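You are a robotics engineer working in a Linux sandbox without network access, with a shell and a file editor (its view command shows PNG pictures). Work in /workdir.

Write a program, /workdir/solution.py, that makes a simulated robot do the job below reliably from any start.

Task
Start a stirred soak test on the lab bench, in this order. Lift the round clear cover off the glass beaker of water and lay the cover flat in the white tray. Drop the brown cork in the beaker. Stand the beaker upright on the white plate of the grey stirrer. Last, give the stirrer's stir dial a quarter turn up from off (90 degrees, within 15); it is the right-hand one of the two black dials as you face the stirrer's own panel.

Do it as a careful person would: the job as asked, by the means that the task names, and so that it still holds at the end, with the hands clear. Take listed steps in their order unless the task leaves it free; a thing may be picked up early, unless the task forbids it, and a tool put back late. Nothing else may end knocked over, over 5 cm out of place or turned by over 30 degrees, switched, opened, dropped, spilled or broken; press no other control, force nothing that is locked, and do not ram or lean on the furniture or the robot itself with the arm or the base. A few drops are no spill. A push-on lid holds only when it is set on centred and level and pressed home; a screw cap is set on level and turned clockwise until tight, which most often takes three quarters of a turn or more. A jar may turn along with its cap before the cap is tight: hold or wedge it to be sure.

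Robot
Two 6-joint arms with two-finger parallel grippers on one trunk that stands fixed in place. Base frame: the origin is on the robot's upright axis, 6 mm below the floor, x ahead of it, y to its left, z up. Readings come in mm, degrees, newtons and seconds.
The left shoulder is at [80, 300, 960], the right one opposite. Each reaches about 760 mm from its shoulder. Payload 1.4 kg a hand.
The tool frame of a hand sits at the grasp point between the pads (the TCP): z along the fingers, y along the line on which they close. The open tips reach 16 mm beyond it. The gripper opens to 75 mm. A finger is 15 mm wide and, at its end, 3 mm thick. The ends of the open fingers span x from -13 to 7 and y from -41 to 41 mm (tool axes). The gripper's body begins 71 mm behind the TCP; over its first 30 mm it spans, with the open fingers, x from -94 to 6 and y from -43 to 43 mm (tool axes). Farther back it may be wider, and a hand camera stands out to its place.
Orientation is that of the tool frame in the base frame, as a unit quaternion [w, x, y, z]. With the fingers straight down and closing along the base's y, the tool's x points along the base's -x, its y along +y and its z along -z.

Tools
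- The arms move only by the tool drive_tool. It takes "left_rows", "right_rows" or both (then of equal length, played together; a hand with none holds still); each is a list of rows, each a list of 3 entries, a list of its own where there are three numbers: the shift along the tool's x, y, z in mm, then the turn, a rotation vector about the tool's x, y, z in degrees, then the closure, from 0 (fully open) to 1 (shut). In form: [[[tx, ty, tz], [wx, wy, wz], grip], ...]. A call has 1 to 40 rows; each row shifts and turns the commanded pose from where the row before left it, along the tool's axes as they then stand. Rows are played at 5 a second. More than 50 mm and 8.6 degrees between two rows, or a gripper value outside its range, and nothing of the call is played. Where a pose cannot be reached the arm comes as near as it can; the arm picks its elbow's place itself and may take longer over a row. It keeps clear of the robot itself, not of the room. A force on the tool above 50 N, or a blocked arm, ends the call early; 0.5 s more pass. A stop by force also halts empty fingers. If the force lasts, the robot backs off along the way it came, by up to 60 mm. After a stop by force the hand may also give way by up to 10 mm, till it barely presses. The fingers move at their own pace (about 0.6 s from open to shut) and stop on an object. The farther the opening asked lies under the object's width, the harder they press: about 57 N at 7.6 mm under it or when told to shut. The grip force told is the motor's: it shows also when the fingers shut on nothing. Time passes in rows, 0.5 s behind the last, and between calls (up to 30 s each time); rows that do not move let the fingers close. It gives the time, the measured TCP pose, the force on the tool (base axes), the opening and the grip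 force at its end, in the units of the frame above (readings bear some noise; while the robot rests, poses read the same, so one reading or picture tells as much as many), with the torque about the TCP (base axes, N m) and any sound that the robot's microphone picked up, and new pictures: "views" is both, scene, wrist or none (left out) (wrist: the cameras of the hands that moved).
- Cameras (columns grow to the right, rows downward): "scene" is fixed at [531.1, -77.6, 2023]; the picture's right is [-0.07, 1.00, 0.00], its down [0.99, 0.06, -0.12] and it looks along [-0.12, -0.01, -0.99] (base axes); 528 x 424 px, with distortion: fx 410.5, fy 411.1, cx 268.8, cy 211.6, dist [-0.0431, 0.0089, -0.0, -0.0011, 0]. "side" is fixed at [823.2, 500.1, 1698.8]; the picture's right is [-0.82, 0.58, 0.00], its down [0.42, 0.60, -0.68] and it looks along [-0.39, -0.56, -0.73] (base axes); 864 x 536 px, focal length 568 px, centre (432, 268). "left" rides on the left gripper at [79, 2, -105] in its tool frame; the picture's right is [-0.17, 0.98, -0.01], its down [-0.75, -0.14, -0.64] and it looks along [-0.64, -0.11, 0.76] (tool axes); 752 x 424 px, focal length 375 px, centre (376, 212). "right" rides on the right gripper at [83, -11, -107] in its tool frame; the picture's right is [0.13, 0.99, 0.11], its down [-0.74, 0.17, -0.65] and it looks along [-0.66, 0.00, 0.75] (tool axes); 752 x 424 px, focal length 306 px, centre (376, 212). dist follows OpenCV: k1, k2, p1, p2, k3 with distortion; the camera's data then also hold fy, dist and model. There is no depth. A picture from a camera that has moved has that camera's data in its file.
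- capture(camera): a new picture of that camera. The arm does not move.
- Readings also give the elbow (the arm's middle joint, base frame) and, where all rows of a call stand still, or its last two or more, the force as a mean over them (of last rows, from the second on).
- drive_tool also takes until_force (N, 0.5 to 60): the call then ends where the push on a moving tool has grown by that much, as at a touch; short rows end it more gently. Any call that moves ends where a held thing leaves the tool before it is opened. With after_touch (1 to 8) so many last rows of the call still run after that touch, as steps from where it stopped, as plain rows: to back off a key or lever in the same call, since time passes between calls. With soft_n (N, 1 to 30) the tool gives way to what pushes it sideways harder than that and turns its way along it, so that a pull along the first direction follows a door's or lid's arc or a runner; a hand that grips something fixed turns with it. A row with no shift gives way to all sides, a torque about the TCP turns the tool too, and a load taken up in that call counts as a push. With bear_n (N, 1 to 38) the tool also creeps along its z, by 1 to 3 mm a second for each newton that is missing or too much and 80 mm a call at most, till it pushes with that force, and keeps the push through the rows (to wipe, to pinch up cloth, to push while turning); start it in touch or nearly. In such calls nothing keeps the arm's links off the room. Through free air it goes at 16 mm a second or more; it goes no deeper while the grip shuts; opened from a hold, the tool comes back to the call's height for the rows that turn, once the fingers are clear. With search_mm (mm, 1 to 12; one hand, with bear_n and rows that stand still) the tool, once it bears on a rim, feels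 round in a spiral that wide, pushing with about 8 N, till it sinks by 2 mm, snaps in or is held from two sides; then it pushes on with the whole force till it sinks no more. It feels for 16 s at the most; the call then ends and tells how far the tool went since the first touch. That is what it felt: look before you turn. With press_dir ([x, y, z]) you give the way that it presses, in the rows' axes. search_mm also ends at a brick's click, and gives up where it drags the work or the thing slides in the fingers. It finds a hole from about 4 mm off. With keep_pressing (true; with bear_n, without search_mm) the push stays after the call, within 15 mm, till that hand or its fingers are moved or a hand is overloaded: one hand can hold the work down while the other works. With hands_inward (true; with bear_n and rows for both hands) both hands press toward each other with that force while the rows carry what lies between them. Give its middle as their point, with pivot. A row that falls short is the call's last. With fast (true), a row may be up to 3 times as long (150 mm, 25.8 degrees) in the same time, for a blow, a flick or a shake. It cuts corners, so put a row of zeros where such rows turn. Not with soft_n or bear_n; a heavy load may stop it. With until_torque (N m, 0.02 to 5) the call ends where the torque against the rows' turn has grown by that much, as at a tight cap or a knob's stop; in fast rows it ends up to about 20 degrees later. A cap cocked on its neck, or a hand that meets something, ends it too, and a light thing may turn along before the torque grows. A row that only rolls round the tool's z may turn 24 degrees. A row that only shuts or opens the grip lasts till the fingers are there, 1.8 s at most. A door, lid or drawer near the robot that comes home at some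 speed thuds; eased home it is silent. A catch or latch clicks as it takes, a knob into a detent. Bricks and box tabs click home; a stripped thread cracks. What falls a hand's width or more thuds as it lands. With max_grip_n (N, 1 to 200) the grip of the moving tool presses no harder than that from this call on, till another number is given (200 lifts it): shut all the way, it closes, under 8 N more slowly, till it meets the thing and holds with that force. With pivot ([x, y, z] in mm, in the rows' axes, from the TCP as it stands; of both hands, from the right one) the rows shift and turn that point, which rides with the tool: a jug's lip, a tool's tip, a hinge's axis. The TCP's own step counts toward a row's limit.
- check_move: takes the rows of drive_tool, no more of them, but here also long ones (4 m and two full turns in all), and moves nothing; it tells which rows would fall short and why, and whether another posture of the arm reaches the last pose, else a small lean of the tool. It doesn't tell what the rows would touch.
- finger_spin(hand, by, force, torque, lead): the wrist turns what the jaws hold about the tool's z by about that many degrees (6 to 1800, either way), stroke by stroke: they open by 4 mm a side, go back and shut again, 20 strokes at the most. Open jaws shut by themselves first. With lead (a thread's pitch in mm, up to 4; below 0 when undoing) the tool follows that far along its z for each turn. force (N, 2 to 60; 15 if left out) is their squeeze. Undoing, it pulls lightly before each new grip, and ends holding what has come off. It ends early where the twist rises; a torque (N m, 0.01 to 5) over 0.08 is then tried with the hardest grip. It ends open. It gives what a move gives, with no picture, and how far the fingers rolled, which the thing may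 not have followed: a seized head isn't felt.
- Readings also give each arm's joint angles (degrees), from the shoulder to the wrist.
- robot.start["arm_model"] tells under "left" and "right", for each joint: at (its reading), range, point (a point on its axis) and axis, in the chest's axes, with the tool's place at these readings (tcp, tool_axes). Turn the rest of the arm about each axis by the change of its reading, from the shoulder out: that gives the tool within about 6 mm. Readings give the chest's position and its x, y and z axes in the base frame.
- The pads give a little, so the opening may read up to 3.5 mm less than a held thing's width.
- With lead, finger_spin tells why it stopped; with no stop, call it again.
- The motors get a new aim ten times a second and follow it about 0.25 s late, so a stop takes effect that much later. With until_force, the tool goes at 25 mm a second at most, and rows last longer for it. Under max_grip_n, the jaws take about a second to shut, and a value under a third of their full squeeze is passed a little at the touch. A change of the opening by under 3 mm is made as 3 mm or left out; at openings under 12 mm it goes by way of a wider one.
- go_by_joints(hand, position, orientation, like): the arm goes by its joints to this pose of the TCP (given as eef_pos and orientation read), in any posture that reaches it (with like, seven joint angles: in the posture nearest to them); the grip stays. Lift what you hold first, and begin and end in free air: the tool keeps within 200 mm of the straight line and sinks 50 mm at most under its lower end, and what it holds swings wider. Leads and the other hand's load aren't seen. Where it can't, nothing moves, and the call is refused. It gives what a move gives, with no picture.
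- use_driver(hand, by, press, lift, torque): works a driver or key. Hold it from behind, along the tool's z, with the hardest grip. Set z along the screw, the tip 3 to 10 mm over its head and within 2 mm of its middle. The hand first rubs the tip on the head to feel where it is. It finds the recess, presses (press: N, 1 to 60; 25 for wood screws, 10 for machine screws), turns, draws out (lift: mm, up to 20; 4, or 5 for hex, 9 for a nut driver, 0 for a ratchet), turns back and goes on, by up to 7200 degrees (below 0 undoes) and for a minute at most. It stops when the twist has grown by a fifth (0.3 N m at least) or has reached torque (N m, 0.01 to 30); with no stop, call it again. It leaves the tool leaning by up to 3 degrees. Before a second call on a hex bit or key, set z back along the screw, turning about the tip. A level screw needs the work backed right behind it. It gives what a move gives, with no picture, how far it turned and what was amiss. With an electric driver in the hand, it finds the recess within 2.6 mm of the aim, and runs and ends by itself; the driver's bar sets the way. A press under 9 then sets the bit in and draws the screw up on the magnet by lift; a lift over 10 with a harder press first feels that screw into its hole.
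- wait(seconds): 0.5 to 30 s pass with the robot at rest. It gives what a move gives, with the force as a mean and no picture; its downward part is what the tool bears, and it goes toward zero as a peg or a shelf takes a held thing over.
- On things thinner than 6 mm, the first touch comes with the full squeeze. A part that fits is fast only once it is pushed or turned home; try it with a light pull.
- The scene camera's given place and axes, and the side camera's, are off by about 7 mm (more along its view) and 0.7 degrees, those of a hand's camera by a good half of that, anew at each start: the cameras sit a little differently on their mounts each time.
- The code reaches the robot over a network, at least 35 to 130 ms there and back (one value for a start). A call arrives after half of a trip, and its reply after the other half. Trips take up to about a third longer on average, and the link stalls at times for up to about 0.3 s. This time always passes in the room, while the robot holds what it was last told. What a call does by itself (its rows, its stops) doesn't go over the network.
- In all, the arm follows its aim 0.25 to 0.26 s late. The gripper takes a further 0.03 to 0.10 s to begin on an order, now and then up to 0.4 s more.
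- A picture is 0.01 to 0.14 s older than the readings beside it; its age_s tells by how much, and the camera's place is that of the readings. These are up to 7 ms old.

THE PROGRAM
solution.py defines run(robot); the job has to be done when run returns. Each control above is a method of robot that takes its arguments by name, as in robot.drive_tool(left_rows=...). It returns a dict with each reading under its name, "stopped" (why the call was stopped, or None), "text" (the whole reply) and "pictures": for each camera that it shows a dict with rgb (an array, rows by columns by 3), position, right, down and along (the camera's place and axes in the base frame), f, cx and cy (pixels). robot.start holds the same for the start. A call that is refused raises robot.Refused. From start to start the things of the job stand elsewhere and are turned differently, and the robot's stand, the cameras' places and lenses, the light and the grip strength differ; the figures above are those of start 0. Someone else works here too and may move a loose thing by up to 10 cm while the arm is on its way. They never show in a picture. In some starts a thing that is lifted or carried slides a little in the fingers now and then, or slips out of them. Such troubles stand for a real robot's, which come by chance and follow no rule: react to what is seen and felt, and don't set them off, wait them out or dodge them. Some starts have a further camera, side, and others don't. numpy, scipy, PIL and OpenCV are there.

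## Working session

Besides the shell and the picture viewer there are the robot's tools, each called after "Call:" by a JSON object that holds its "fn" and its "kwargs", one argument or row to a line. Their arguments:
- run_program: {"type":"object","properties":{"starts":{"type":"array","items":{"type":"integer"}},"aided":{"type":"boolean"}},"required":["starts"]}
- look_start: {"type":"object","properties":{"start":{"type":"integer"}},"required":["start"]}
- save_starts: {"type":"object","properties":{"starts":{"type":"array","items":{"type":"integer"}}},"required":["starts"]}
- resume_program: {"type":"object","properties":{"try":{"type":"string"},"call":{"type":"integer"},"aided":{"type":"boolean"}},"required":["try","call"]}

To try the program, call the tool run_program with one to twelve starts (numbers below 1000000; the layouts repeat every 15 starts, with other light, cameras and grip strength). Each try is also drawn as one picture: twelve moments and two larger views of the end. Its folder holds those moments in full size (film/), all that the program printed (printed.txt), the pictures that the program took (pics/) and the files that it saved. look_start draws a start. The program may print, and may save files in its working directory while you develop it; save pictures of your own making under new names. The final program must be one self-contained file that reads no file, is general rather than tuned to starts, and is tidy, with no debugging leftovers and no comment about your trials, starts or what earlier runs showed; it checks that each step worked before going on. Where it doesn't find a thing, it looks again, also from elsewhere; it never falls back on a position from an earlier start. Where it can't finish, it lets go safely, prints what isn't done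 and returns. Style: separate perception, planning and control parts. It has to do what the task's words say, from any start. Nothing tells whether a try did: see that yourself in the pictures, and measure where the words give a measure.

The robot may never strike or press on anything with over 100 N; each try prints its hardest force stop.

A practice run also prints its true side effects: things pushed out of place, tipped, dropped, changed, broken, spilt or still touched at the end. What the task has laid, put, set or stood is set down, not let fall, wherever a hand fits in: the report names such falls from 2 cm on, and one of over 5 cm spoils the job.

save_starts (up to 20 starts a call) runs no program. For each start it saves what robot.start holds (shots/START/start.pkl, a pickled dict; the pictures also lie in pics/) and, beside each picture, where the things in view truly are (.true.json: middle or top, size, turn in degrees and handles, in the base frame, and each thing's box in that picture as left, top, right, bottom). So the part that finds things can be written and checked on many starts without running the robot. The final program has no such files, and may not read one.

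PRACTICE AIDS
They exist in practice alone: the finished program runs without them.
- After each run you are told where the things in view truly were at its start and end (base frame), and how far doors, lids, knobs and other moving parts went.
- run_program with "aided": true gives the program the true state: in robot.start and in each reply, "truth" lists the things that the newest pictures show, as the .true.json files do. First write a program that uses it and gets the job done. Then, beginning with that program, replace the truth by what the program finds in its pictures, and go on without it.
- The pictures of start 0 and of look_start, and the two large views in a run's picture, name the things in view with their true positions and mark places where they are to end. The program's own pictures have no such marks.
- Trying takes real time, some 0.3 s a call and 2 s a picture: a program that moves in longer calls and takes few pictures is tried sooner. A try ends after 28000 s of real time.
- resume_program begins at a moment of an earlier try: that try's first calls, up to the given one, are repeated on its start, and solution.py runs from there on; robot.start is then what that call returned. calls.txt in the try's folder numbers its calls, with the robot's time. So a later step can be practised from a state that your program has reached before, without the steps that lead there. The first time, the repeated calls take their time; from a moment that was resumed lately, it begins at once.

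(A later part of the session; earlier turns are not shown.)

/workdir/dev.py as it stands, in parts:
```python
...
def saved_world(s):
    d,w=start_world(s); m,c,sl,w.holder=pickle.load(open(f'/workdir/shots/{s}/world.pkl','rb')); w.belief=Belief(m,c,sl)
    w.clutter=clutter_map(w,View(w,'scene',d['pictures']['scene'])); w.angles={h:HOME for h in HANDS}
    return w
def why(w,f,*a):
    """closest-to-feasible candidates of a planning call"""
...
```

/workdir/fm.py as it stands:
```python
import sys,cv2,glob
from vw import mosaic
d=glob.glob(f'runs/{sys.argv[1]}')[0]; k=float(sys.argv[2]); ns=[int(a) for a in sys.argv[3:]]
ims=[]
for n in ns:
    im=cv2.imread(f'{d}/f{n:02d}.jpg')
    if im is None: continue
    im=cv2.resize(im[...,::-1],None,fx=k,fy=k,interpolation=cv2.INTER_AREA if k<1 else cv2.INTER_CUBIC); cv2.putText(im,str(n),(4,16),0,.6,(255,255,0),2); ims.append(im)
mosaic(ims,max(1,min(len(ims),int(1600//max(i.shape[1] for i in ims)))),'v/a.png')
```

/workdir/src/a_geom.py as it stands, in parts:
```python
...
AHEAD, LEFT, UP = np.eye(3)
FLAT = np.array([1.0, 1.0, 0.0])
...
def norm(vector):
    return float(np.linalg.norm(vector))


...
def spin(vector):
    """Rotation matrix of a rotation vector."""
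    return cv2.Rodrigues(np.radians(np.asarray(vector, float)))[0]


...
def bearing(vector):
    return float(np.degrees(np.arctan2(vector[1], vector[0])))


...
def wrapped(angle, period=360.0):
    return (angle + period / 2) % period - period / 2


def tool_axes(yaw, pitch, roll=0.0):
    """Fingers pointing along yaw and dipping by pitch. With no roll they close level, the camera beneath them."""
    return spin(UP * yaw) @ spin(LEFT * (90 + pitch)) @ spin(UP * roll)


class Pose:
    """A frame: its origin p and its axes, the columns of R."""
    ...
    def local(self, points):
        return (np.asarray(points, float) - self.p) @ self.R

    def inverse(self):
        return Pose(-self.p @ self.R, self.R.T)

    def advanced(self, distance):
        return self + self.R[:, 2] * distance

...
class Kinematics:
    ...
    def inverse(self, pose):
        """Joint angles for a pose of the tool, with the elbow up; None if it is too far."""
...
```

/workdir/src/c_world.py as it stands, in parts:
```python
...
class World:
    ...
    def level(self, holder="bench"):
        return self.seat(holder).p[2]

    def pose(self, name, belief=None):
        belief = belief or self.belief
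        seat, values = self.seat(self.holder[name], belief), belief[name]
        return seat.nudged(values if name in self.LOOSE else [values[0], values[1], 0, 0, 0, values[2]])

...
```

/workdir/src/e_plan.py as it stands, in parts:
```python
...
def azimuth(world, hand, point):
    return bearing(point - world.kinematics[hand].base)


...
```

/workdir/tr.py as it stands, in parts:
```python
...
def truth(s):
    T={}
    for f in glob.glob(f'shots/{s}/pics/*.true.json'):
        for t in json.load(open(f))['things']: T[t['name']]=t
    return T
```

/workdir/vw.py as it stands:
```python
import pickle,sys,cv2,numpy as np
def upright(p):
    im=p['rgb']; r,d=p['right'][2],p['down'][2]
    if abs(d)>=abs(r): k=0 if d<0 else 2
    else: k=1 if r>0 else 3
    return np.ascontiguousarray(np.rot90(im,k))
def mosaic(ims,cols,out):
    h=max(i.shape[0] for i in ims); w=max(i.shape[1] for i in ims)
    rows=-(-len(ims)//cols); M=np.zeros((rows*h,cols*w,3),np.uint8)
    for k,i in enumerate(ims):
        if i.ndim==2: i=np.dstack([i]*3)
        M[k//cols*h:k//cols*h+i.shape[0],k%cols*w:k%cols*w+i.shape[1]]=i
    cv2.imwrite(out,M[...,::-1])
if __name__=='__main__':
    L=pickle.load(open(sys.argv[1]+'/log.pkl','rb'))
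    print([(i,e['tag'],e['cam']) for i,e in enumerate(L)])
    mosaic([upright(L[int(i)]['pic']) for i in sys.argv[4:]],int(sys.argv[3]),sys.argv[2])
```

```bash
cd /workdir && cut -c1-260 runs/007_start0/out.txt | head -40; cat tr.py; python3 -c "
from tr import *
import json
for s in (0,3):
    t=truth(s)
    for k,v in t.items(): print(k, {a:b for a,b in v.items() if a not in ('box','name')})
"
```

```text
STEP survey call 0 real 0
   TEXT None ["left joints allow a turn about the tool's z of: [120.0, -120.0]"]
    l n7 at [288.2 300.9 999.7] miss [-1.7 -1.1  0.7] F [-0.2  0.4 -1.1] [-0.  1. 99. 80. 90. -0.]
    l n8 at [ 261.6  300.  1143.5] miss [0.4 0.  1.8] F [ 0.1 -1.3 -2.5] [  0. -25.  88.  82.  90.  -0.]
    r n5 at [ 288.3 -303.   997.8] miss [-1.6 -0.5 -1.2] F [-1.8  0.6 -3.7] [ -0.  -0. 101.  79.  90.  -0.]
    r n8 at [ 258.  -297.3 1145.3] miss [-3.1  2.6  3.6] F [-0.5 -1.2 -1.9] [  0. -25.  87.  83.  90.   0.]
  PIC 1 scene call 5 t 9 lid [644.0, -151.0, 1038.0] 0 cork [606.0, 256.0, 947.0] 90 beaker [646.0, -151.0, 985.0] 0 dial [527.0, 28.0, 987.0] 0.0
     anchors 
     seen stirrer True 0.80 0.46 0.38 0.31 0.37 0.37 bench [703.8  61.9 935.6] tilt 0.0 dials [-0. -0.]
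     seen edge True 0.92 bench [471.3  89.1 935.6] tilt 0.0
     seen tray True 0.85 0.85 0.59 0.56 bench [ 589.5 -370.9  937.3] tilt 0.0 [ 98.9 178.3 137.7  31.5]
     seen cork True 0.65 0.01 0.48 bench [609.2 269.6 949.8] tilt 0.0
     seen beaker True 0.51 0.52 0.21 0.51 0.25 0.23 0.16 0.31 0.51 0.16 0.31 0.51 bench [ 934.5 -451.   937.3] tilt 0.0 dia 74.2
STEP uncover call 5 real 16
  SETBACK no hand has the reach and the room to pinch the cover
Traceback (most recent call last):
  File "solution.py", line 1543, in run
    try: _run(_Robot(robot))
         ~~~~^^^^^^^^^^^^^^^
  File "solution.py", line 1476, in run
    step()
    ~~~~^^
  File "solution.py", line 1510, in g
    r = f(*a, **k)
  File "solution.py", line 1400, in uncover
    arm, (pinch, back, lifted) = self.approach("beaker", lambda: plan_pinch(world), PINCH_OPENING, (
                                 ~~~~~~~~~~~~~^^^^^^^^^^^^^^^^^^^^^^^^^^^^^^^^^^^^^^^^^^^^^^^^^^^^^^
  File "solution.py", line 1382, in approach
    plan = planner()
  File "solution.py", line 1400, in <lambda>
    arm, (pinch, back, lifted) = self.approach("beaker", lambda: plan_pinch(world), PINCH_OPENING, (
                                                                 ~~~~~~~~~~^^^^^^^
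  File "solution.py", line 1134, in plan_pinch
    return choose(world, plans, "pinch the cover", PINCH_OPENING, ("cover", "beaker"))
  File "solution.py", line 1510, in g
    r = f(*a, **k)
  File "solution.py", line 1069, in choose
    raise Setback(f"no hand has the reach and the room to {task}")
import json,glob,os
def truth(s):
    T={}
    for f in glob.glob(f'shots/{s}/pics/*.true.json'):
        for t in json.load(open(f))['things']: T[t['name']]=t
    return T
sample pot lid {'centre': [644.0, -151.0, 1038.0], 'size': [95.0, 95.0, 5.0], 'yaw': -174.0, 'tilt': 0, 'foot_top_z': [1035.0, 1040.0]}
white weighing tray {'top': [582.0, -381.0, 939.0], 'size': [178.0, 138.0], 'yaw': 99.0}
agglomerate cork {'centre': [606.0, 256.0, 947.0], 'size': [25.0, 25.0, 46.0], 'yaw': 173.0, 'tilt': 90, 'foot_top_z': [933.0, 961.0]}
lab beaker {'centre': [646.0, -151.0, 985.0], 'size': [79.0, 75.0, 100.0], 'yaw': -174.0, 'tilt': 0, 'foot_top_z': [935.0, 1035.0]}
plate {'top': [698.0, 51.0, 1040.0], 'size': [139.0, 139.0], 'yaw': -98.0}
stirrer plate stir dial {'centre': [527.0, 28.0, 987.0], 'handles': [[529.0, 28.0, 987.0]], 'moves': 'turns', 'axis': [0.98, -0.15, -0.15], 'pivot': [538.0, 26.0, 986.0], 'now': 0.0, 'shut_open': [0.0, 180.0]}
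stirrer plate heat dial {'centre': [541.0, 122.0, 987.0], 'handles': [[543.0, 122.0, 987.0]], 'moves': 'turns', 'axis': [-0.98, 0.15, 0.15], 'pivot': [552.0, 120.0, 986.0], 'now': 270.0, 'shut_open': [270.0, 0.0]}
lab bottle {'centre': [618.0, 432.0, 1003.0], 'size': [70.0, 70.0, 136.0], 'yaw': -48.0, 'tilt': 0, 'foot_top_z': [935.0, 1071.0]}
weighing tray {'centre': [582.0, -381.0, 951.0], 'size': [186.0, 147.0, 31.0], 'yaw': 99.0, 'tilt': 0, 'foot_top_z': [935.0, 966.0]}
wet bench left drawer {'centre': [693.0, 346.0, 816.0], 'handles': [[489.0, 371.0, 822.0]], 'moves': 'slides', 'axis': [-0.99, 0.12, 0.0], 'now': 0.0, 'shut_open': [0.0, 350.0]}
wet bench right drawer {'centre': [613.0, -313.0, 816.0], 'handles': [[409.0, -289.0, 822.0]], 'moves': 'slides', 'axis': [-0.99, 0.12, 0.0], 'now': -0.0, 'shut_open': [0.0, 350.0]}
cap {'centre': [618.0, 432.0, 1064.0], 'size': [47.0, 47.0, 26.0], 'yaw': -48.0, 'tilt': 0, 'foot_top_z': [1051.0, 1077.0]}
water jug {'centre': [490.0, -572.0, 1012.0], 'size': [128.0, 93.0, 155.0], 'yaw': -57.0, 'tilt': 0, 'foot_top_z': [935.0, 1090.0]}
stirrer plate {'centre': [682.0, 53.0, 988.0], 'size': [211.0, 286.0, 106.0], 'yaw': -98.0, 'tilt': 0, 'foot_top_z': [935.0, 1040.0]}
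sponge {'centre': [675.0, 632.0, 952.0], 'corners': [[693.0, 578.0, 938.0], [719.0, 669.0, 938.0], [658.0, 686.0, 938.0], [632.0, 595.0, 966.0]], 'top_z': 969.0}
sample pot lid {'centre': [489.0, -512.0, 1059.0], 'size': [97.0, 97.0, 5.0], 'yaw': 146.0, 'tilt': 0, 'foot_top_z': [1057.0, 1062.0]}
white weighing tray {'top': [258.0, -638.0, 958.0], 'size': [175.0, 135.0], 'yaw': -119.0}
agglomerate cork {'centre': [680.0, -145.0, 967.0], 'size': [25.0, 25.0, 47.0], 'yaw': 140.0, 'tilt': 90, 'foot_top_z': [953.0, 981.0]}
lab beaker {'centre': [491.0, -513.0, 1005.0], 'size': [80.0, 76.0, 102.0], 'yaw': 146.0, 'tilt': 0, 'foot_top_z': [954.0, 1057.0]}
plate {'top': [637.0, -387.0, 1062.0], 'size': [142.0, 142.0], 'yaw': -137.0}
stirrer plate stir dial {'centre': [486.0, -297.0, 1008.0], 'handles': [[487.0, -298.0, 1008.0]], 'moves': 'turns', 'axis': [0.68, -0.72, -0.15], 'pivot': [494.0, -305.0, 1006.0], 'now': 0.0, 'shut_open': [0.0, 180.0]}
weighing tray {'centre': [258.0, -638.0, 970.0], 'size': [183.0, 143.0, 31.0], 'yaw': -119.0, 'tilt': 0, 'foot_top_z': [954.0, 985.0]}
wet bench right drawer {'centre': [373.0, -638.0, 833.0], 'handles': [[211.0, -505.0, 839.0]], 'moves': 'slides', 'axis': [-0.77, 0.64, 0.0], 'now': -0.0, 'shut_open': [0.0, 357.0]}
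water jug {'centre': [120.0, -807.0, 1031.0], 'size': [127.0, 92.0, 153.0], 'yaw': 177.0, 'tilt': 0, 'foot_top_z': [954.0, 1108.0]}
stirrer plate heat dial {'centre': [556.0, -231.0, 1008.0], 'handles': [[557.0, -232.0, 1008.0]], 'moves': 'turns', 'axis': [-0.68, 0.72, 0.15], 'pivot': [564.0, -239.0, 1006.0], 'now': 270.0, 'shut_open': [270.0, 0.0]}
stirrer plate {'centre': [625.0, -374.0, 1008.0], 'size': [215.0, 292.0, 108.0], 'yaw': -137.0, 'tilt': 0, 'foot_top_z': [954.0, 1062.0]}
```

```bash
cd /workdir && grep -n "STEP" runs/007_start3/out.txt; sed -n '/STEP add_cork/,$p' runs/007_start3/out.txt | cut -c1-260; head -20 runs/007_start3/out.txt | cut -c1-200
```

```text
1:STEP survey call 0 real 0
14:STEP uncover call 5 real 16
53:STEP add_cork call 26 real 79
STEP add_cork call 26 real 79
  PLAN take the cork right c58 y-49 p20 r0 0.8s
    r GRIP 64.0 -> 63.8 0.0 shift [-0.3  0.8  1.7] F [0.5, -0.1, -2.6]
    r n47 at [ 627.1 -109.1 1019.7] miss [ 2.  -1.   3.1] F [1.5 0.8 1.9] [ 32.  47.  50.  31. 149.  34.]
  PIC 8 right call 30 t 69 lid [264.0, -640.0, 961.0] 0 cork [680.0, -145.0, 967.0] 90 beaker [491.0, -513.0, 1005.0] 0 dial [486.0, -297.0, 1008.0] 0.0
     anchors 0.90 0.72 [-0.6  0.1  0.2  1.3 -0.9  1.7] [ 0.9  0.9 -0.1] [-0.9 -1.6 -6.8  0.1 -0.2  0.2] [-0.1  0.5  0.4 -0.1 -0.  -0.1]
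     seen cork True 0.79 bench [ 675.1 -146.3  966.5] tilt 0.0 moved [1.3 0.3 0.6] in tool [28.7 -3.7 74.6]
    r n5 at [ 647.3 -122.8  978.4] miss [-0.2  1.5  0.1] F [-10.4  -6.2  -1.4] [ 30.  57.  41.  35. 152.  39.]
  PIC 9 right call 32 t 72 lid [264.0, -640.0, 961.0] 0 cork [680.0, -145.0, 967.0] 90 beaker [491.0, -513.0, 1005.0] 0 dial [486.0, -297.0, 1008.0] 0.0
     anchors 0.59 0.49 [-0.6  0.2  0.2  1.3 -0.9  1.7] [0.9 0.8 0.1] [-0.9 -1.6 -6.8  0.1 -0.2  0.2] [ 0.2  0.3  0.2 -0.1 -0.  -0.1]
     seen cork False 0.00 0.00 0.00 bench [ 675.1 -146.2  966.6] tilt 0.0 moved [0. 0. 0.] in tool [-1.7 -0.8 38.5]
  SETBACK the cork isn't where it was
Traceback (most recent call last):
  File "solution.py", line 1543, in run
    try: _run(_Robot(robot))
         ~~~~^^^^^^^^^^^^^^^
  File "solution.py", line 1476, in run
    step()
    ~~~~^^
  File "solution.py", line 1510, in g
    r = f(*a, **k)
  File "solution.py", line 1419, in add_cork
    arm, (grasp, back, lifted) = self.approach("cork", lambda: plan_cork_grasp(world), CORK_OPENING, (
                                 ~~~~~~~~~~~~~^^^^^^^^^^^^^^^^^^^^^^^^^^^^^^^^^^^^^^^^^^^^^^^^^^^^^^^^
  File "solution.py", line 1392, in approach
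    if self.look(arm, name) > 12:
       ~~~~~~~~~^^^^^^^^^^^
  File "solution.py", line 1372, in look
    raise Setback(f"the {name} isn't where it was")
<run_path>.Setback: the cork isn't where it was

END calls 32 real 99 clock 71.9
STEP survey call 0 real 0
   TEXT None ["left joints allow a turn about the tool's z of: [100.0, -100.0]"]
    l n1 at [ 291.5  301.1 1034.5] miss [1.3 0.2 1.8] F [ 2.9 -1.2  1.8]
    l n8 at [ 259.4  298.  1139.9] miss [-2.1 -2.  -1.8] F [ 0.7  2.2 -1.3] [  0. -25.  89.  82.  90.   0.]
    r n1 at [ 228.4 -455.6 1033.1] miss [-0.9  0.3 -1.5] F [ 2.5 -2.9  2.3]
    r n17 at [ 263.  -299.8 1147.5] miss [1.5 0.2 5.7] F [ 0.3 -1.6  1.9] [ -1. -25.  87.  81.  89.  -0.]
  PIC 1 scene call 5 t 9 lid [489.0, -512.0, 1059.0] 0 cork [680.0, -145.0, 967.0] 90 beaker [491.0, -513.0, 1005.0] 0 dial [486.0, -297.0, 1008.0] 0.0
     anchors 
     seen stirrer True 0.83 0.45 0.28 0.32 0.34 0.43 bench [ 646.6 -393.6  950. ] tilt 0.0 dials [-0.  0.]
     seen edge True 0.91 bench [ 462.9 -236.5  950. ] tilt 0.0
     seen tray True 0.51 0.61 0.51 0.00 bench [ 256.6 -627.9  950.1] tilt 0.0 [ 60.2 158.8 115.9  31.8]
     seen cork True 0.48 0.29 0.29 bench [ 691.5 -150.9  962.8] tilt 0.0
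     seen beaker True 0.73 0.22 0.11 0.73 0.14 0.72 0.14 0.20 0.16 0.14 0.73 0.20 bench [ 495.3 -517.9  949.6] tilt 0.0 dia 75.3
STEP uncover call 5 real 16
  PLAN pinch the cover right c0 y0 p-0 r90 0.0s
  PLAN look at the bench right c15 y-2 p50 r0 0.0s
    r n7 at [ 434.3 -309.4 1153. ] miss [ 0.4  1.4 -5.9] F [-3.1 -0.8 -4.3] [-0.  7. 61. 73. 93.  2.]
  PIC 2 right call 7 t 17 lid [489.0, -512.0, 1059.0] 0 cork [680.0, -145.0, 967.0] 90 beaker [491.0, -513.0, 1005.0] 0 dial [486.0, -297.0, 1008.0] 0.0
     anchors 0.94 0.78 [-0.2  0.1  0.1  1.3 -0.4  2.4] [ 5.3 -1.2 -0.3] [-1.3 -1.2 -7.1  0.2 -0.   0.1] [-0. -0.  0. -0.  0.  0.]
     seen stirrer True 0.78 bench [ 639.5 -388.4  951.7] tilt 0.0 moved [-0.  0. -0.] in tool [-50.2 -60.6 284.8] dials [-0. -0.]
```

```bash
cd /workdir && python3 fm.py 007_start0 2.5 1 && cp v/a.png v/b.png && python3 fm.py 007_start3 1 8 9; ls runs/007_start3 runs/007_start3/film
```

```text
runs/007_start3:
calls.txt
f01.jpg
f02.jpg
f03.jpg
f04.jpg
f05.jpg
f06.jpg
f07.jpg
f08.jpg
f09.jpg
film
film.png
looks.pkl
out.txt
pics
printed.txt
solution.py

runs/007_start3/film:
00_0s.png
01_9s.png
02_9s.png
03_17s.png
04_29s.png
05_34s.png
06_40s.png
07_45s.png
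08_50s.png
09_58s.png
10_67s.png
11_72s.png
```

View /workdir/v/b.png

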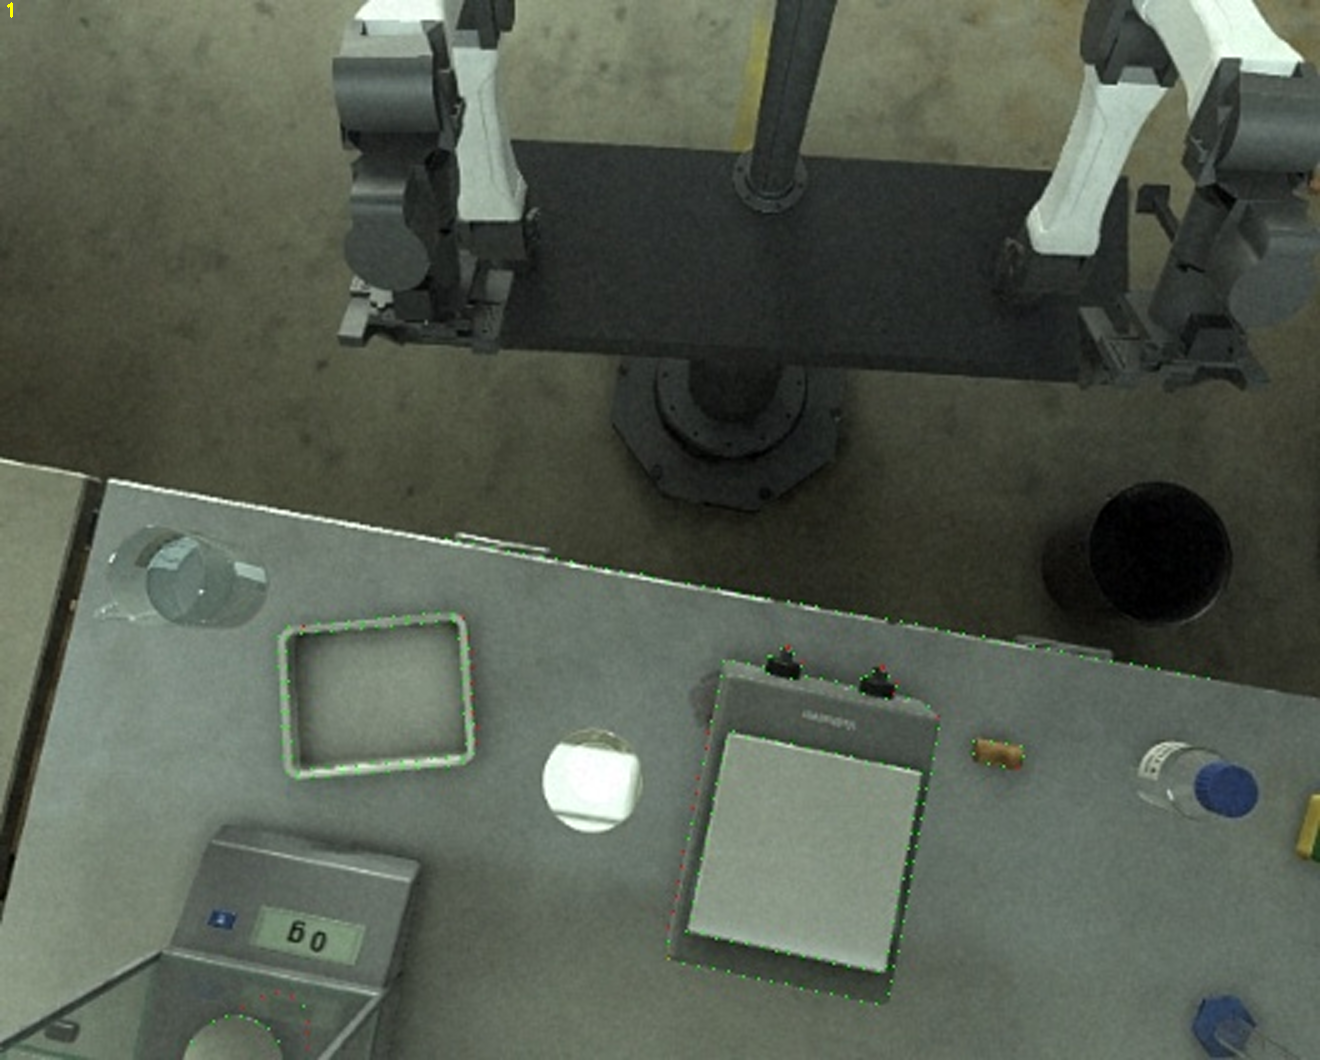

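View /workdir/v/a.png

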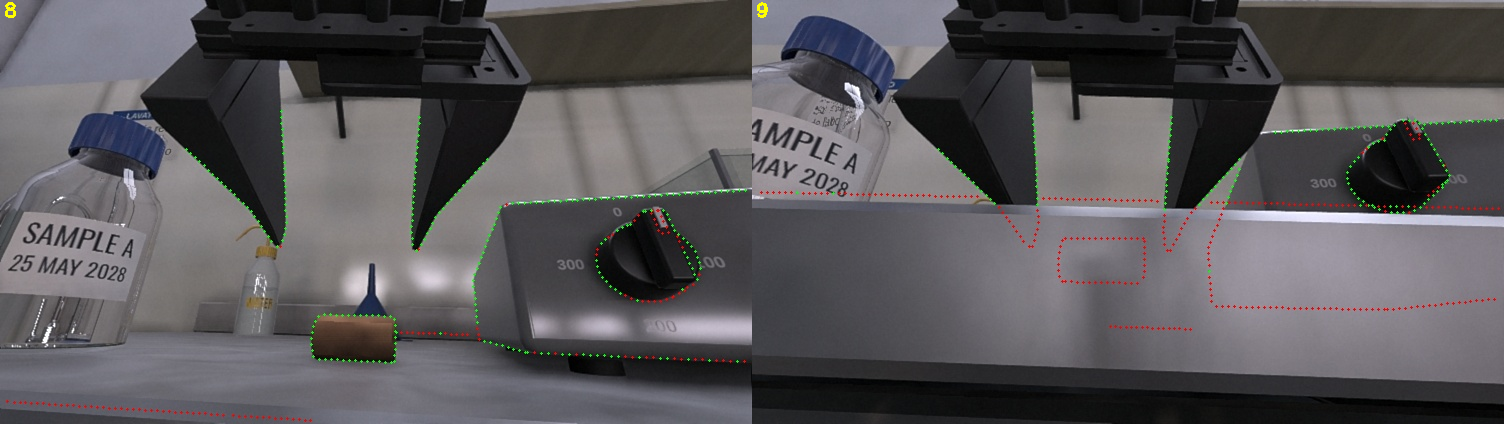

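```bash
cd /workdir && cat t8.py t9.py t7.py; cat > t11.py <<'E'
from dev import *
w=saved_world(3); k=w.kinematics['right']
print(k.base,k.shoulder,k.upper,k.fore,k.palm,k.wrist,k.limits.tolist())
for s in (3,5,8,14):
    w=saved_world(s); c=w.pose('cork'); T=truth(s)
    print(s,'cork',c.p,T['agglomerate cork']['centre'],'dist',norm(FLAT*(c.p-k.base)),'az',azimuth(w,'right',c.p),'axis',bearing(c.R[:,0]),'edge',bearing(w.pose('edge').R[:,0]),w.pose('edge').local(c.p),'stirrer',w.pose('stirrer').local(c.p), 'ldist',norm(FLAT*(c.p-w.kinematics['left'].base)))
    for sw in (0,-15,-30,-45):
        print('  ',sw,[(p,None if (q:=k.inverse(Pose(np.array(T['agglomerate cork']['centre']),tool_axes(azimuth(w,'right',c.p)+sw,p)).advanced(-9))) is None else round(q[2])) for p in range(25,65,5)])
E
python3 t11.py
```

```text
from dev import *
import multiprocessing as mp
def one(s):
    w=saved_world(s); out=[s]
    def show(n,f,*a):
        t0=time.time()
        try: p=f(w,*a)
        except Setback as e: out.append(f'{n} NONE'); return
        P=p.poses[0]; z=P.R[:,2]
        out.append(f"{n} {p.hand[0]} c{p.cost:.0f} y{wrapped(bearing(z)-azimuth(w,p.hand,P.p)):.0f} p{-np.degrees(np.arcsin(z[2])):.0f} r{np.degrees(np.arcsin(np.clip(P.R[2,1],-1,1))):.0f}"+(f' {time.time()-t0:.1f}s' if time.time()-t0>1 else '')+' |'); return p
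    def hold(p,n):
        w.angles[p.hand]=w.motor_angles(p.hand,p.poses[0]); w.put(n,p.hand,w.pose(n),1)
    p=show('pinch',plan_pinch); hold(p,'cover'); show('lay',plan_lay,p.hand); del w.holder['cover']; w.angles[p.hand]=HOME
    p=show('cork',plan_cork_grasp)
    if p: hold(p,'cork'); show('drop',plan_drop,p.hand); w.angles[p.hand]=HOME
    del w.holder['cork']
    place=w.pose('stirrer').p*FLAT+w.level('plate')*UP
    show('beaker',plan_beaker_grasp,place); w.put('beaker','plate',Pose(place),0); show('dial',plan_dial,90)
    print(*out,flush=True)
w=saved_world(0); print(w.tool('left').p,w.tool('left').R[:,2])
with mp.Pool(2) as P: P.map(one,range(15))
from dev import *
import multiprocessing as mp
def one(s):
    w=saved_world(s); c=w.pose('cork'); E=w.pose('edge'); h='right'; az=azimuth(w,h,c.p)
    out=[f"{s} cork in edge {E.local(c.p)} in stirrer {w.pose('stirrer').local(c.p)} az-normal {az-bearing(E.R[:,0]):.0f} axis-az {wrapped(bearing(c.R[:,0])-az,180):.0f} r {norm(FLAT*(c.p-w.kinematics[h].base)):.0f}"]
    R=[]; S={o:Surroundings(w,h,o,('cork',)) for o in (50,70)}
    for sw,p,r in product(range(-70,61,5),range(0,70,5),range(-30,31,10)):
        A=tool_axes(az+sw,p,r); mis=np.degrees(np.arccos(abs(A[:,1]@c.R[:,0])))
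        if 15<mis<55: continue
        for dz in (0,3):
            g=Pose(c.p+dz*UP-A@[-1,0,9],A); q=posture(w,h,g)
            if q is None: continue
            k=S[70 if mis<45 else 50].cost(q)
            if k<TOUCH: R.append((round(k),sw,p,r,dz,round(mis),round(q[2])))
    out+=[f'   {len(R)}: '+str(sorted(R)[:7]),'   side: '+str(sorted(r for r in R if r[5]>45)[:6])]
    print('\n'.join(out))
    why(w,plan_pinch)
with mp.Pool(2) as P: P.map(one,(3,5,8,14))
from dev import *
import multiprocessing as mp
class Fake:
    def capture(s,camera): return s.start
def one(s):
    d,w=start_world(s); r=Fake(); r.start=d; E=Eyes(r,w); v=E.view('scene')
    for n in ['stirrer','edge','tray','beaker','cork']:
        if n=='beaker': w.holder['cover']='beaker'; w.belief.set('cover',np.zeros(6),[1,1,0,0,0,0])
        E.find(v,n)
    pickle.dump((w.belief.mean,w.belief.covariance,w.belief.slots,w.holder),open(f'shots/{s}/world.pkl','wb'))
    D=clutter_map(w,v); im=TopView(v,w.level()).rgb.copy(); im[D==0]=im[D==0]//2+np.uint8([120,0,0])
    return cv2.resize(np.ascontiguousarray(im.transpose(1,0,2)[::-1,::-1][:360]),None,fx=.5,fy=.5,interpolation=cv2.INTER_AREA)
with mp.Pool(2) as P: ims=P.map(one,range(20))
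mosaic(ims,4,'v/a.png')
[  60.2 -300.   919. ] (20.041903934644722+959.9j) (-0.0006093266089948202+263.9700359375057j) (244.95504675451826+59.95943873544434j) (73.97880212683282+0.04258259917833129j) [ -43.97   -0.05 -166.24] [[-148.0, 173.0], [-88.0, 118.0], [2.0, 175.0], [-88.0, 88.0], [2.0, 178.0], [-118.0, 118.0]]
3 cork [ 689.73 -151.1   961.99] [680.0, -145.0, 967.0] dist 646.9004385602702 az 13.30715423615779 axis 52.08184281026999 edge -40.460527368906234 [118.51 211.85  12.74] stirrer [-148.85  196.34   12.74] ldist 774.4693133221232
   0 [(25, 77), (30, 69), (35, 58), (40, 44), (45, None), (50, None), (55, None), (60, None)]
   -15 [(25, 74), (30, 65), (35, 54), (40, 38), (45, None), (50, None), (55, None), (60, None)]
   -30 [(25, 64), (30, 54), (35, 40), (40, None), (45, None), (50, None), (55, None), (60, None)]
   -45 [(25, 40), (30, None), (35, None), (40, None), (45, None), (50, None), (55, None), (60, None)]
5 cork [ 713.52 -153.95  853.06] [704.0, -159.0, 859.0] dist 669.4517239992663 az 12.587683930482758 axis 45.94221017040642 edge -44.39077884744785 [105.77 180.73  11.26] stirrer [-163.97  132.2    11.26] ldist 795.8533248763425
   0 [(25, 79), (30, 73), (35, 64), (40, 54), (45, 37), (50, None), (55, None), (60, None)]
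   -15 [(25, 77), (30, 70), (35, 61), (40, 50), (45, 31), (50, None), (55, None), (60, None)]
   -30 [(25, 67), (30, 60), (35, 50), (40, 35), (45, None), (50, None), (55, None), (60, None)]
   -45 [(25, 47), (30, 35), (35, None), (40, None), (45, None), (50, None), (55, None), (60, None)]
8 cork [ 701.95 -131.71  841.98] [703.0, -132.0, 845.0] dist 663.4487251147084 az 14.697698410475258 axis 47.204560553893714 edge -45.68420928020347 [105.26 177.25  11.15] stirrer [-111.24  181.07   11.15] ldist 773.5583149315381
   0 [(25, 78), (30, 71), (35, 63), (40, 52), (45, 35), (50, None), (55, None), (60, None)]
   -15 [(25, 75), (30, 68), (35, 59), (40, 48), (45, 27), (50, None), (55, None), (60, None)]
   -30 [(25, 65), (30, 58), (35, 48), (40, 31), (45, None), (50, None), (55, None), (60, None)]
   -45 [(25, 44), (30, 30), (35, None), (40, None), (45, None), (50, None), (55, None), (60, None)]
14 cork [ 748.63 -183.97  857.87] [745.0, -195.0, 856.0] dist 698.1425793079881 az 9.562577474993516 axis 42.09091799038051 edge -51.83420334236866 [105.69 179.06  11.35] stirrer [-141.15  151.76   11.35] ldist 841.7735776530351
   0 [(25, 64), (30, 55), (35, 43), (40, None), (45, None), (50, None), (55, None), (60, None)]
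   -15 [(25, 61), (30, 52), (35, 38), (40, None), (45, None), (50, None), (55, None), (60, None)]
   -30 [(25, 49), (30, 36), (35, None), (40, None), (45, None), (50, None), (55, None), (60, None)]
   -45 [(25, None), (30, None), (35, None), (40, None), (45, None), (50, None), (55, None), (60, None)]
```

View /workdir/runs/007_start3/film.png

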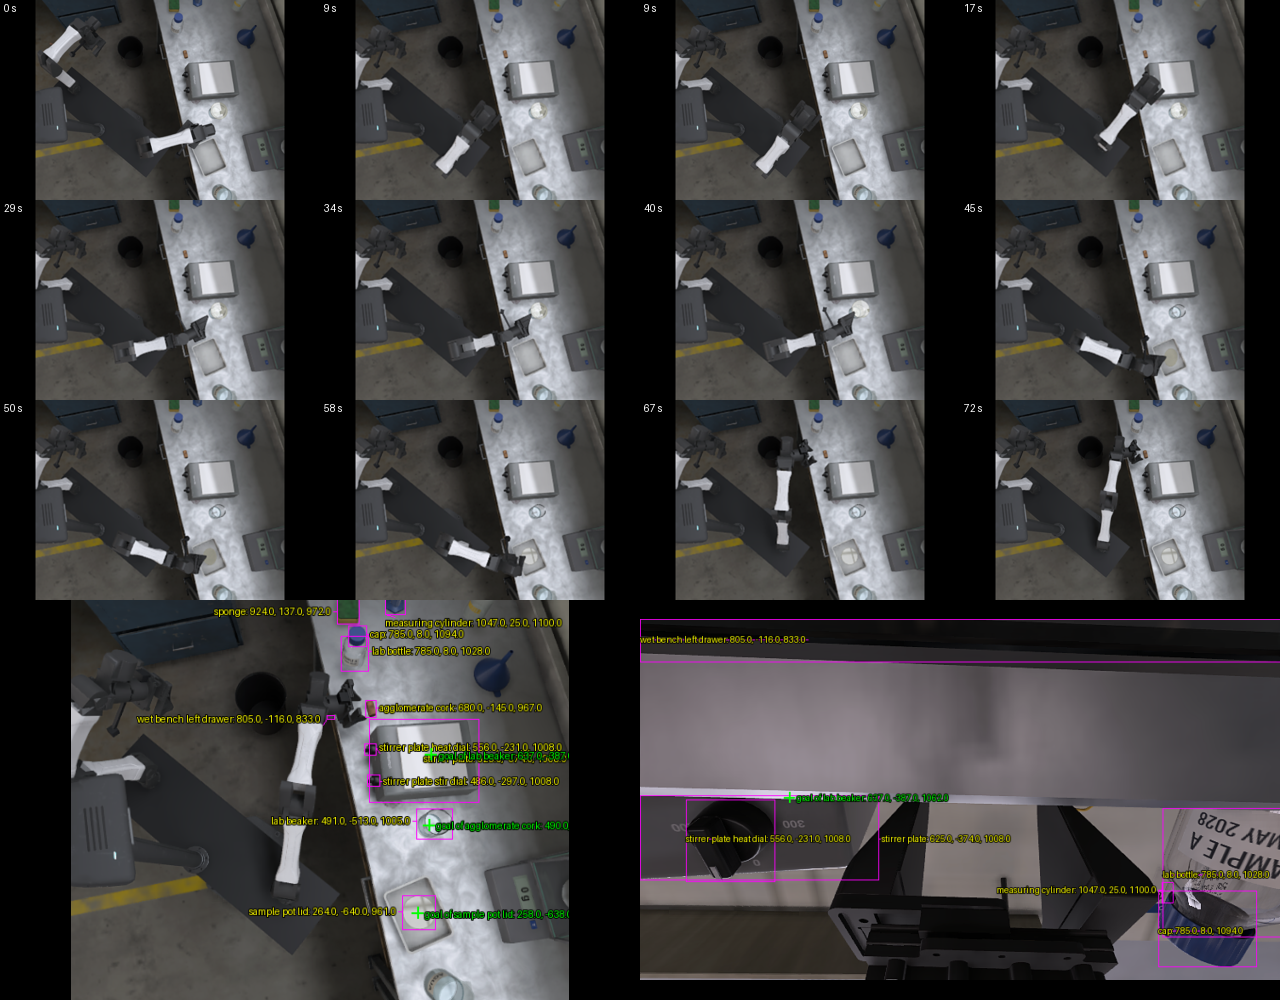

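```bash
cd /workdir && cat > t11.py <<'E'
from dev import *
print('s scale benchyaw | robot(u,v) in bench frame /s (origin: mid handles) | beaker spoutyaw | cork axis | plate yaw | tray | dist R/L beaker, plate, cork, tray')
for s in range(17):
    T=truth(s); sc=T['stirrer plate']['size'][1]/271.3
    D=T['wet bench right drawer']; yaw=bearing(-np.array(D['axis'])); B=Pose(np.array(D['handles'][0])*FLAT,spin(UP*yaw)); B=B@Pose([0,315*sc,0])
    f=lambda p:(B.local(np.array(p)*FLAT)[:2]/sc).round().astype(int).tolist()
    b,c,p,t=T['lab beaker'],T['agglomerate cork'],T['plate'],T['white weighing tray']
    d=lambda p:f"{norm(np.array(p[:2])-[60,-300]):.0f}/{norm(np.array(p[:2])-[60,300]):.0f}"
    print(s,f'{sc:.3f} {yaw:.0f}',B.local([0,0,0])[:2].round(),f(b['centre']),round(wrapped(b['yaw']-yaw-180)),b['size'][:2],f(c['centre']),round(wrapped(c['yaw']-yaw,180)),f(p['top']),round(wrapped(p['yaw']+90-yaw)),f(t['top']),d(b['centre']),d(p['top']),d(c['centre']),d(t['top']))
w=saved_world(11); del w.holder['cover'],w.holder['cork']; place=w.pose('stirrer').p*FLAT+w.level('plate')*UP
why(w,plan_beaker_grasp,place)
E
python3 t11.py
```

```text
s scale benchyaw | robot(u,v) in bench frame /s (origin: mid handles) | beaker spoutyaw | cork axis | plate yaw | tray | dist R/L beaker, plate, cork, tray
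0 1.054 -7 [-441.  -94.] [207, -158] 13 [79.0, 75.0] [123, 221] 0 [233, 38] -1 [173, -382] 605/739 728/685 779/548 528/858
1 0.955 -0 [-466.  -18.] [203, -163] 11 [71.0, 68.0] [124, 220] 0 [240, 32] -12 [68, -286] 621/743 724/683 744/529 473/728
2 0.933 6 [-476. -228.] [200, -176] 7 [70.0, 66.0] [125, 221] 0 [242, 16] 0 [135, -376] 732/617 867/614 928/522 600/659
3 1.076 -40 [-485.  -86.] [205, -154] 6 [80.0, 76.0] [121, 221] 0 [234, 22] -7 [113, -382] 481/920 584/897 639/763 392/959
4 0.925 1 [-443. -210.] [192, -151] 12 [69.0, 66.0] [122, 221] 0 [239, 47] 10 [146, -425] 678/601 824/600 874/504 537/704Traceback (most recent call last):
  File "/workdir/t11.py", line 4, in <module>
    T=truth(s); sc=T['stirrer plate']['size'][1]/271.3
                   ~^^^^^^^^^^^^^^^^^
KeyError: 'stirrer plate'
```

```bash
cd /workdir && sed -i "s/sc=T\['stirrer plate'\]\['size'\]\[1\]\/271.3/sc=T['wet bench right drawer']['shut_open'][1]\/332 if 'wet bench right drawer' in T else 0/; s/^    D=T/    if not sc or not all(k in T for k in ('lab beaker','agglomerate cork','plate','white weighing tray')): print(s,'missing'); continue\n    D=T/" t11.py && python3 t11.py | tail -n +7
```

```text
5 0.958 -44 [-497. -165.] [207, -158] 16 [72.0, 68.0] [124, 221] 0 [240, 34] -19 [123, -303] 481/894 603/895 659/791 366/869
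6 1.036 -5 [-460. -179.] [200, -162] -8 [77.0, 74.0] [121, 221] 0 [232, 29] -15 [212, -430] 656/699 793/674 861/563 594/862
7 1.048 3 [-412.  -93.] [198, -172] 0 [78.0, 74.0] [121, 221] 1 [241, 26] 5 [175, -387] 616/663 753/612 800/461 554/798
8 0.940 -46 [-469. -204.] [184, -156] 6 [70.0, 67.0] [123, 221] 0 [249, 35] 3 [209, -383] 445/838 601/877 665/775 408/932
9 1.060 1 [-453. -116.] [181, -159] 16 [79.0, 75.0] [123, 220] 0 [257, 30] 0 [196, -364] 641/677 807/676 839/520 608/823
10 0.964 -3 [-439. -194.] [204, -150] -13 [72.0, 69.0] [124, 220] -1 [246, 44] 9 [185, -313] 656/646 800/638 851/527 571/707
11 0.961 -0 [-498.  -30.] [190, -162] 11 [72.0, 68.0] [125, 221] 0 [256, 27] 13 [225, -323] 645/753 771/726 778/561 654/875
12 0.943 6 [-483. -172.] [203, -165] 14 [71.0, 67.0] [122, 222] 0 [232, 34] 11 [219, -427] 720/646 843/619 891/516 664/795
13 0.973 4 [-456.  -98.] [198, -151] 5 [73.0, 69.0] [123, 221] 0 [237, 45] 4 [147, -335] 661/663 786/625 818/495 565/736
14 0.958 -52 [-495. -254.] [209, -155] -13 [72.0, 68.0] [123, 221] 0 [230, 34] -13 [225, -371] 487/903 613/916 693/845 439/969
15 1.054 -7 [-441.  -94.] [207, -158] 13 [79.0, 75.0] [123, 221] 0 [233, 38] -1 [173, -382] 605/739 728/685 779/548 528/858
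16 0.955 -0 [-466.  -18.] [203, -163] 11 [71.0, 68.0] [124, 220] 0 [240, 32] -12 [68, -286] 621/743 724/683 744/529 473/728
carry the beaker 54 of 4320 reachable
    ((np.float64(-4.7), 'edge', 0, 'pose', 0, [90.0, 4.0, -118.0]), 'left', 27, 10, 10, [37.0, 74.0, 34.0, -8.0, 102.0, 2.0])
    ((np.float64(-4.7), 'edge', 0, 'pose', 0, [90.0, 4.0, -118.0]), 'left', 27, 10, 10, [37.0, 74.0, 34.0, -8.0, 102.0, 2.0])
    ((np.float64(-4.7), 'edge', 0, 'pose', 0, [90.0, 4.0, -118.0]), 'left', 27, -10, 10, [32.0, 74.0, 34.0, -8.0, 78.0, -2.0])
```

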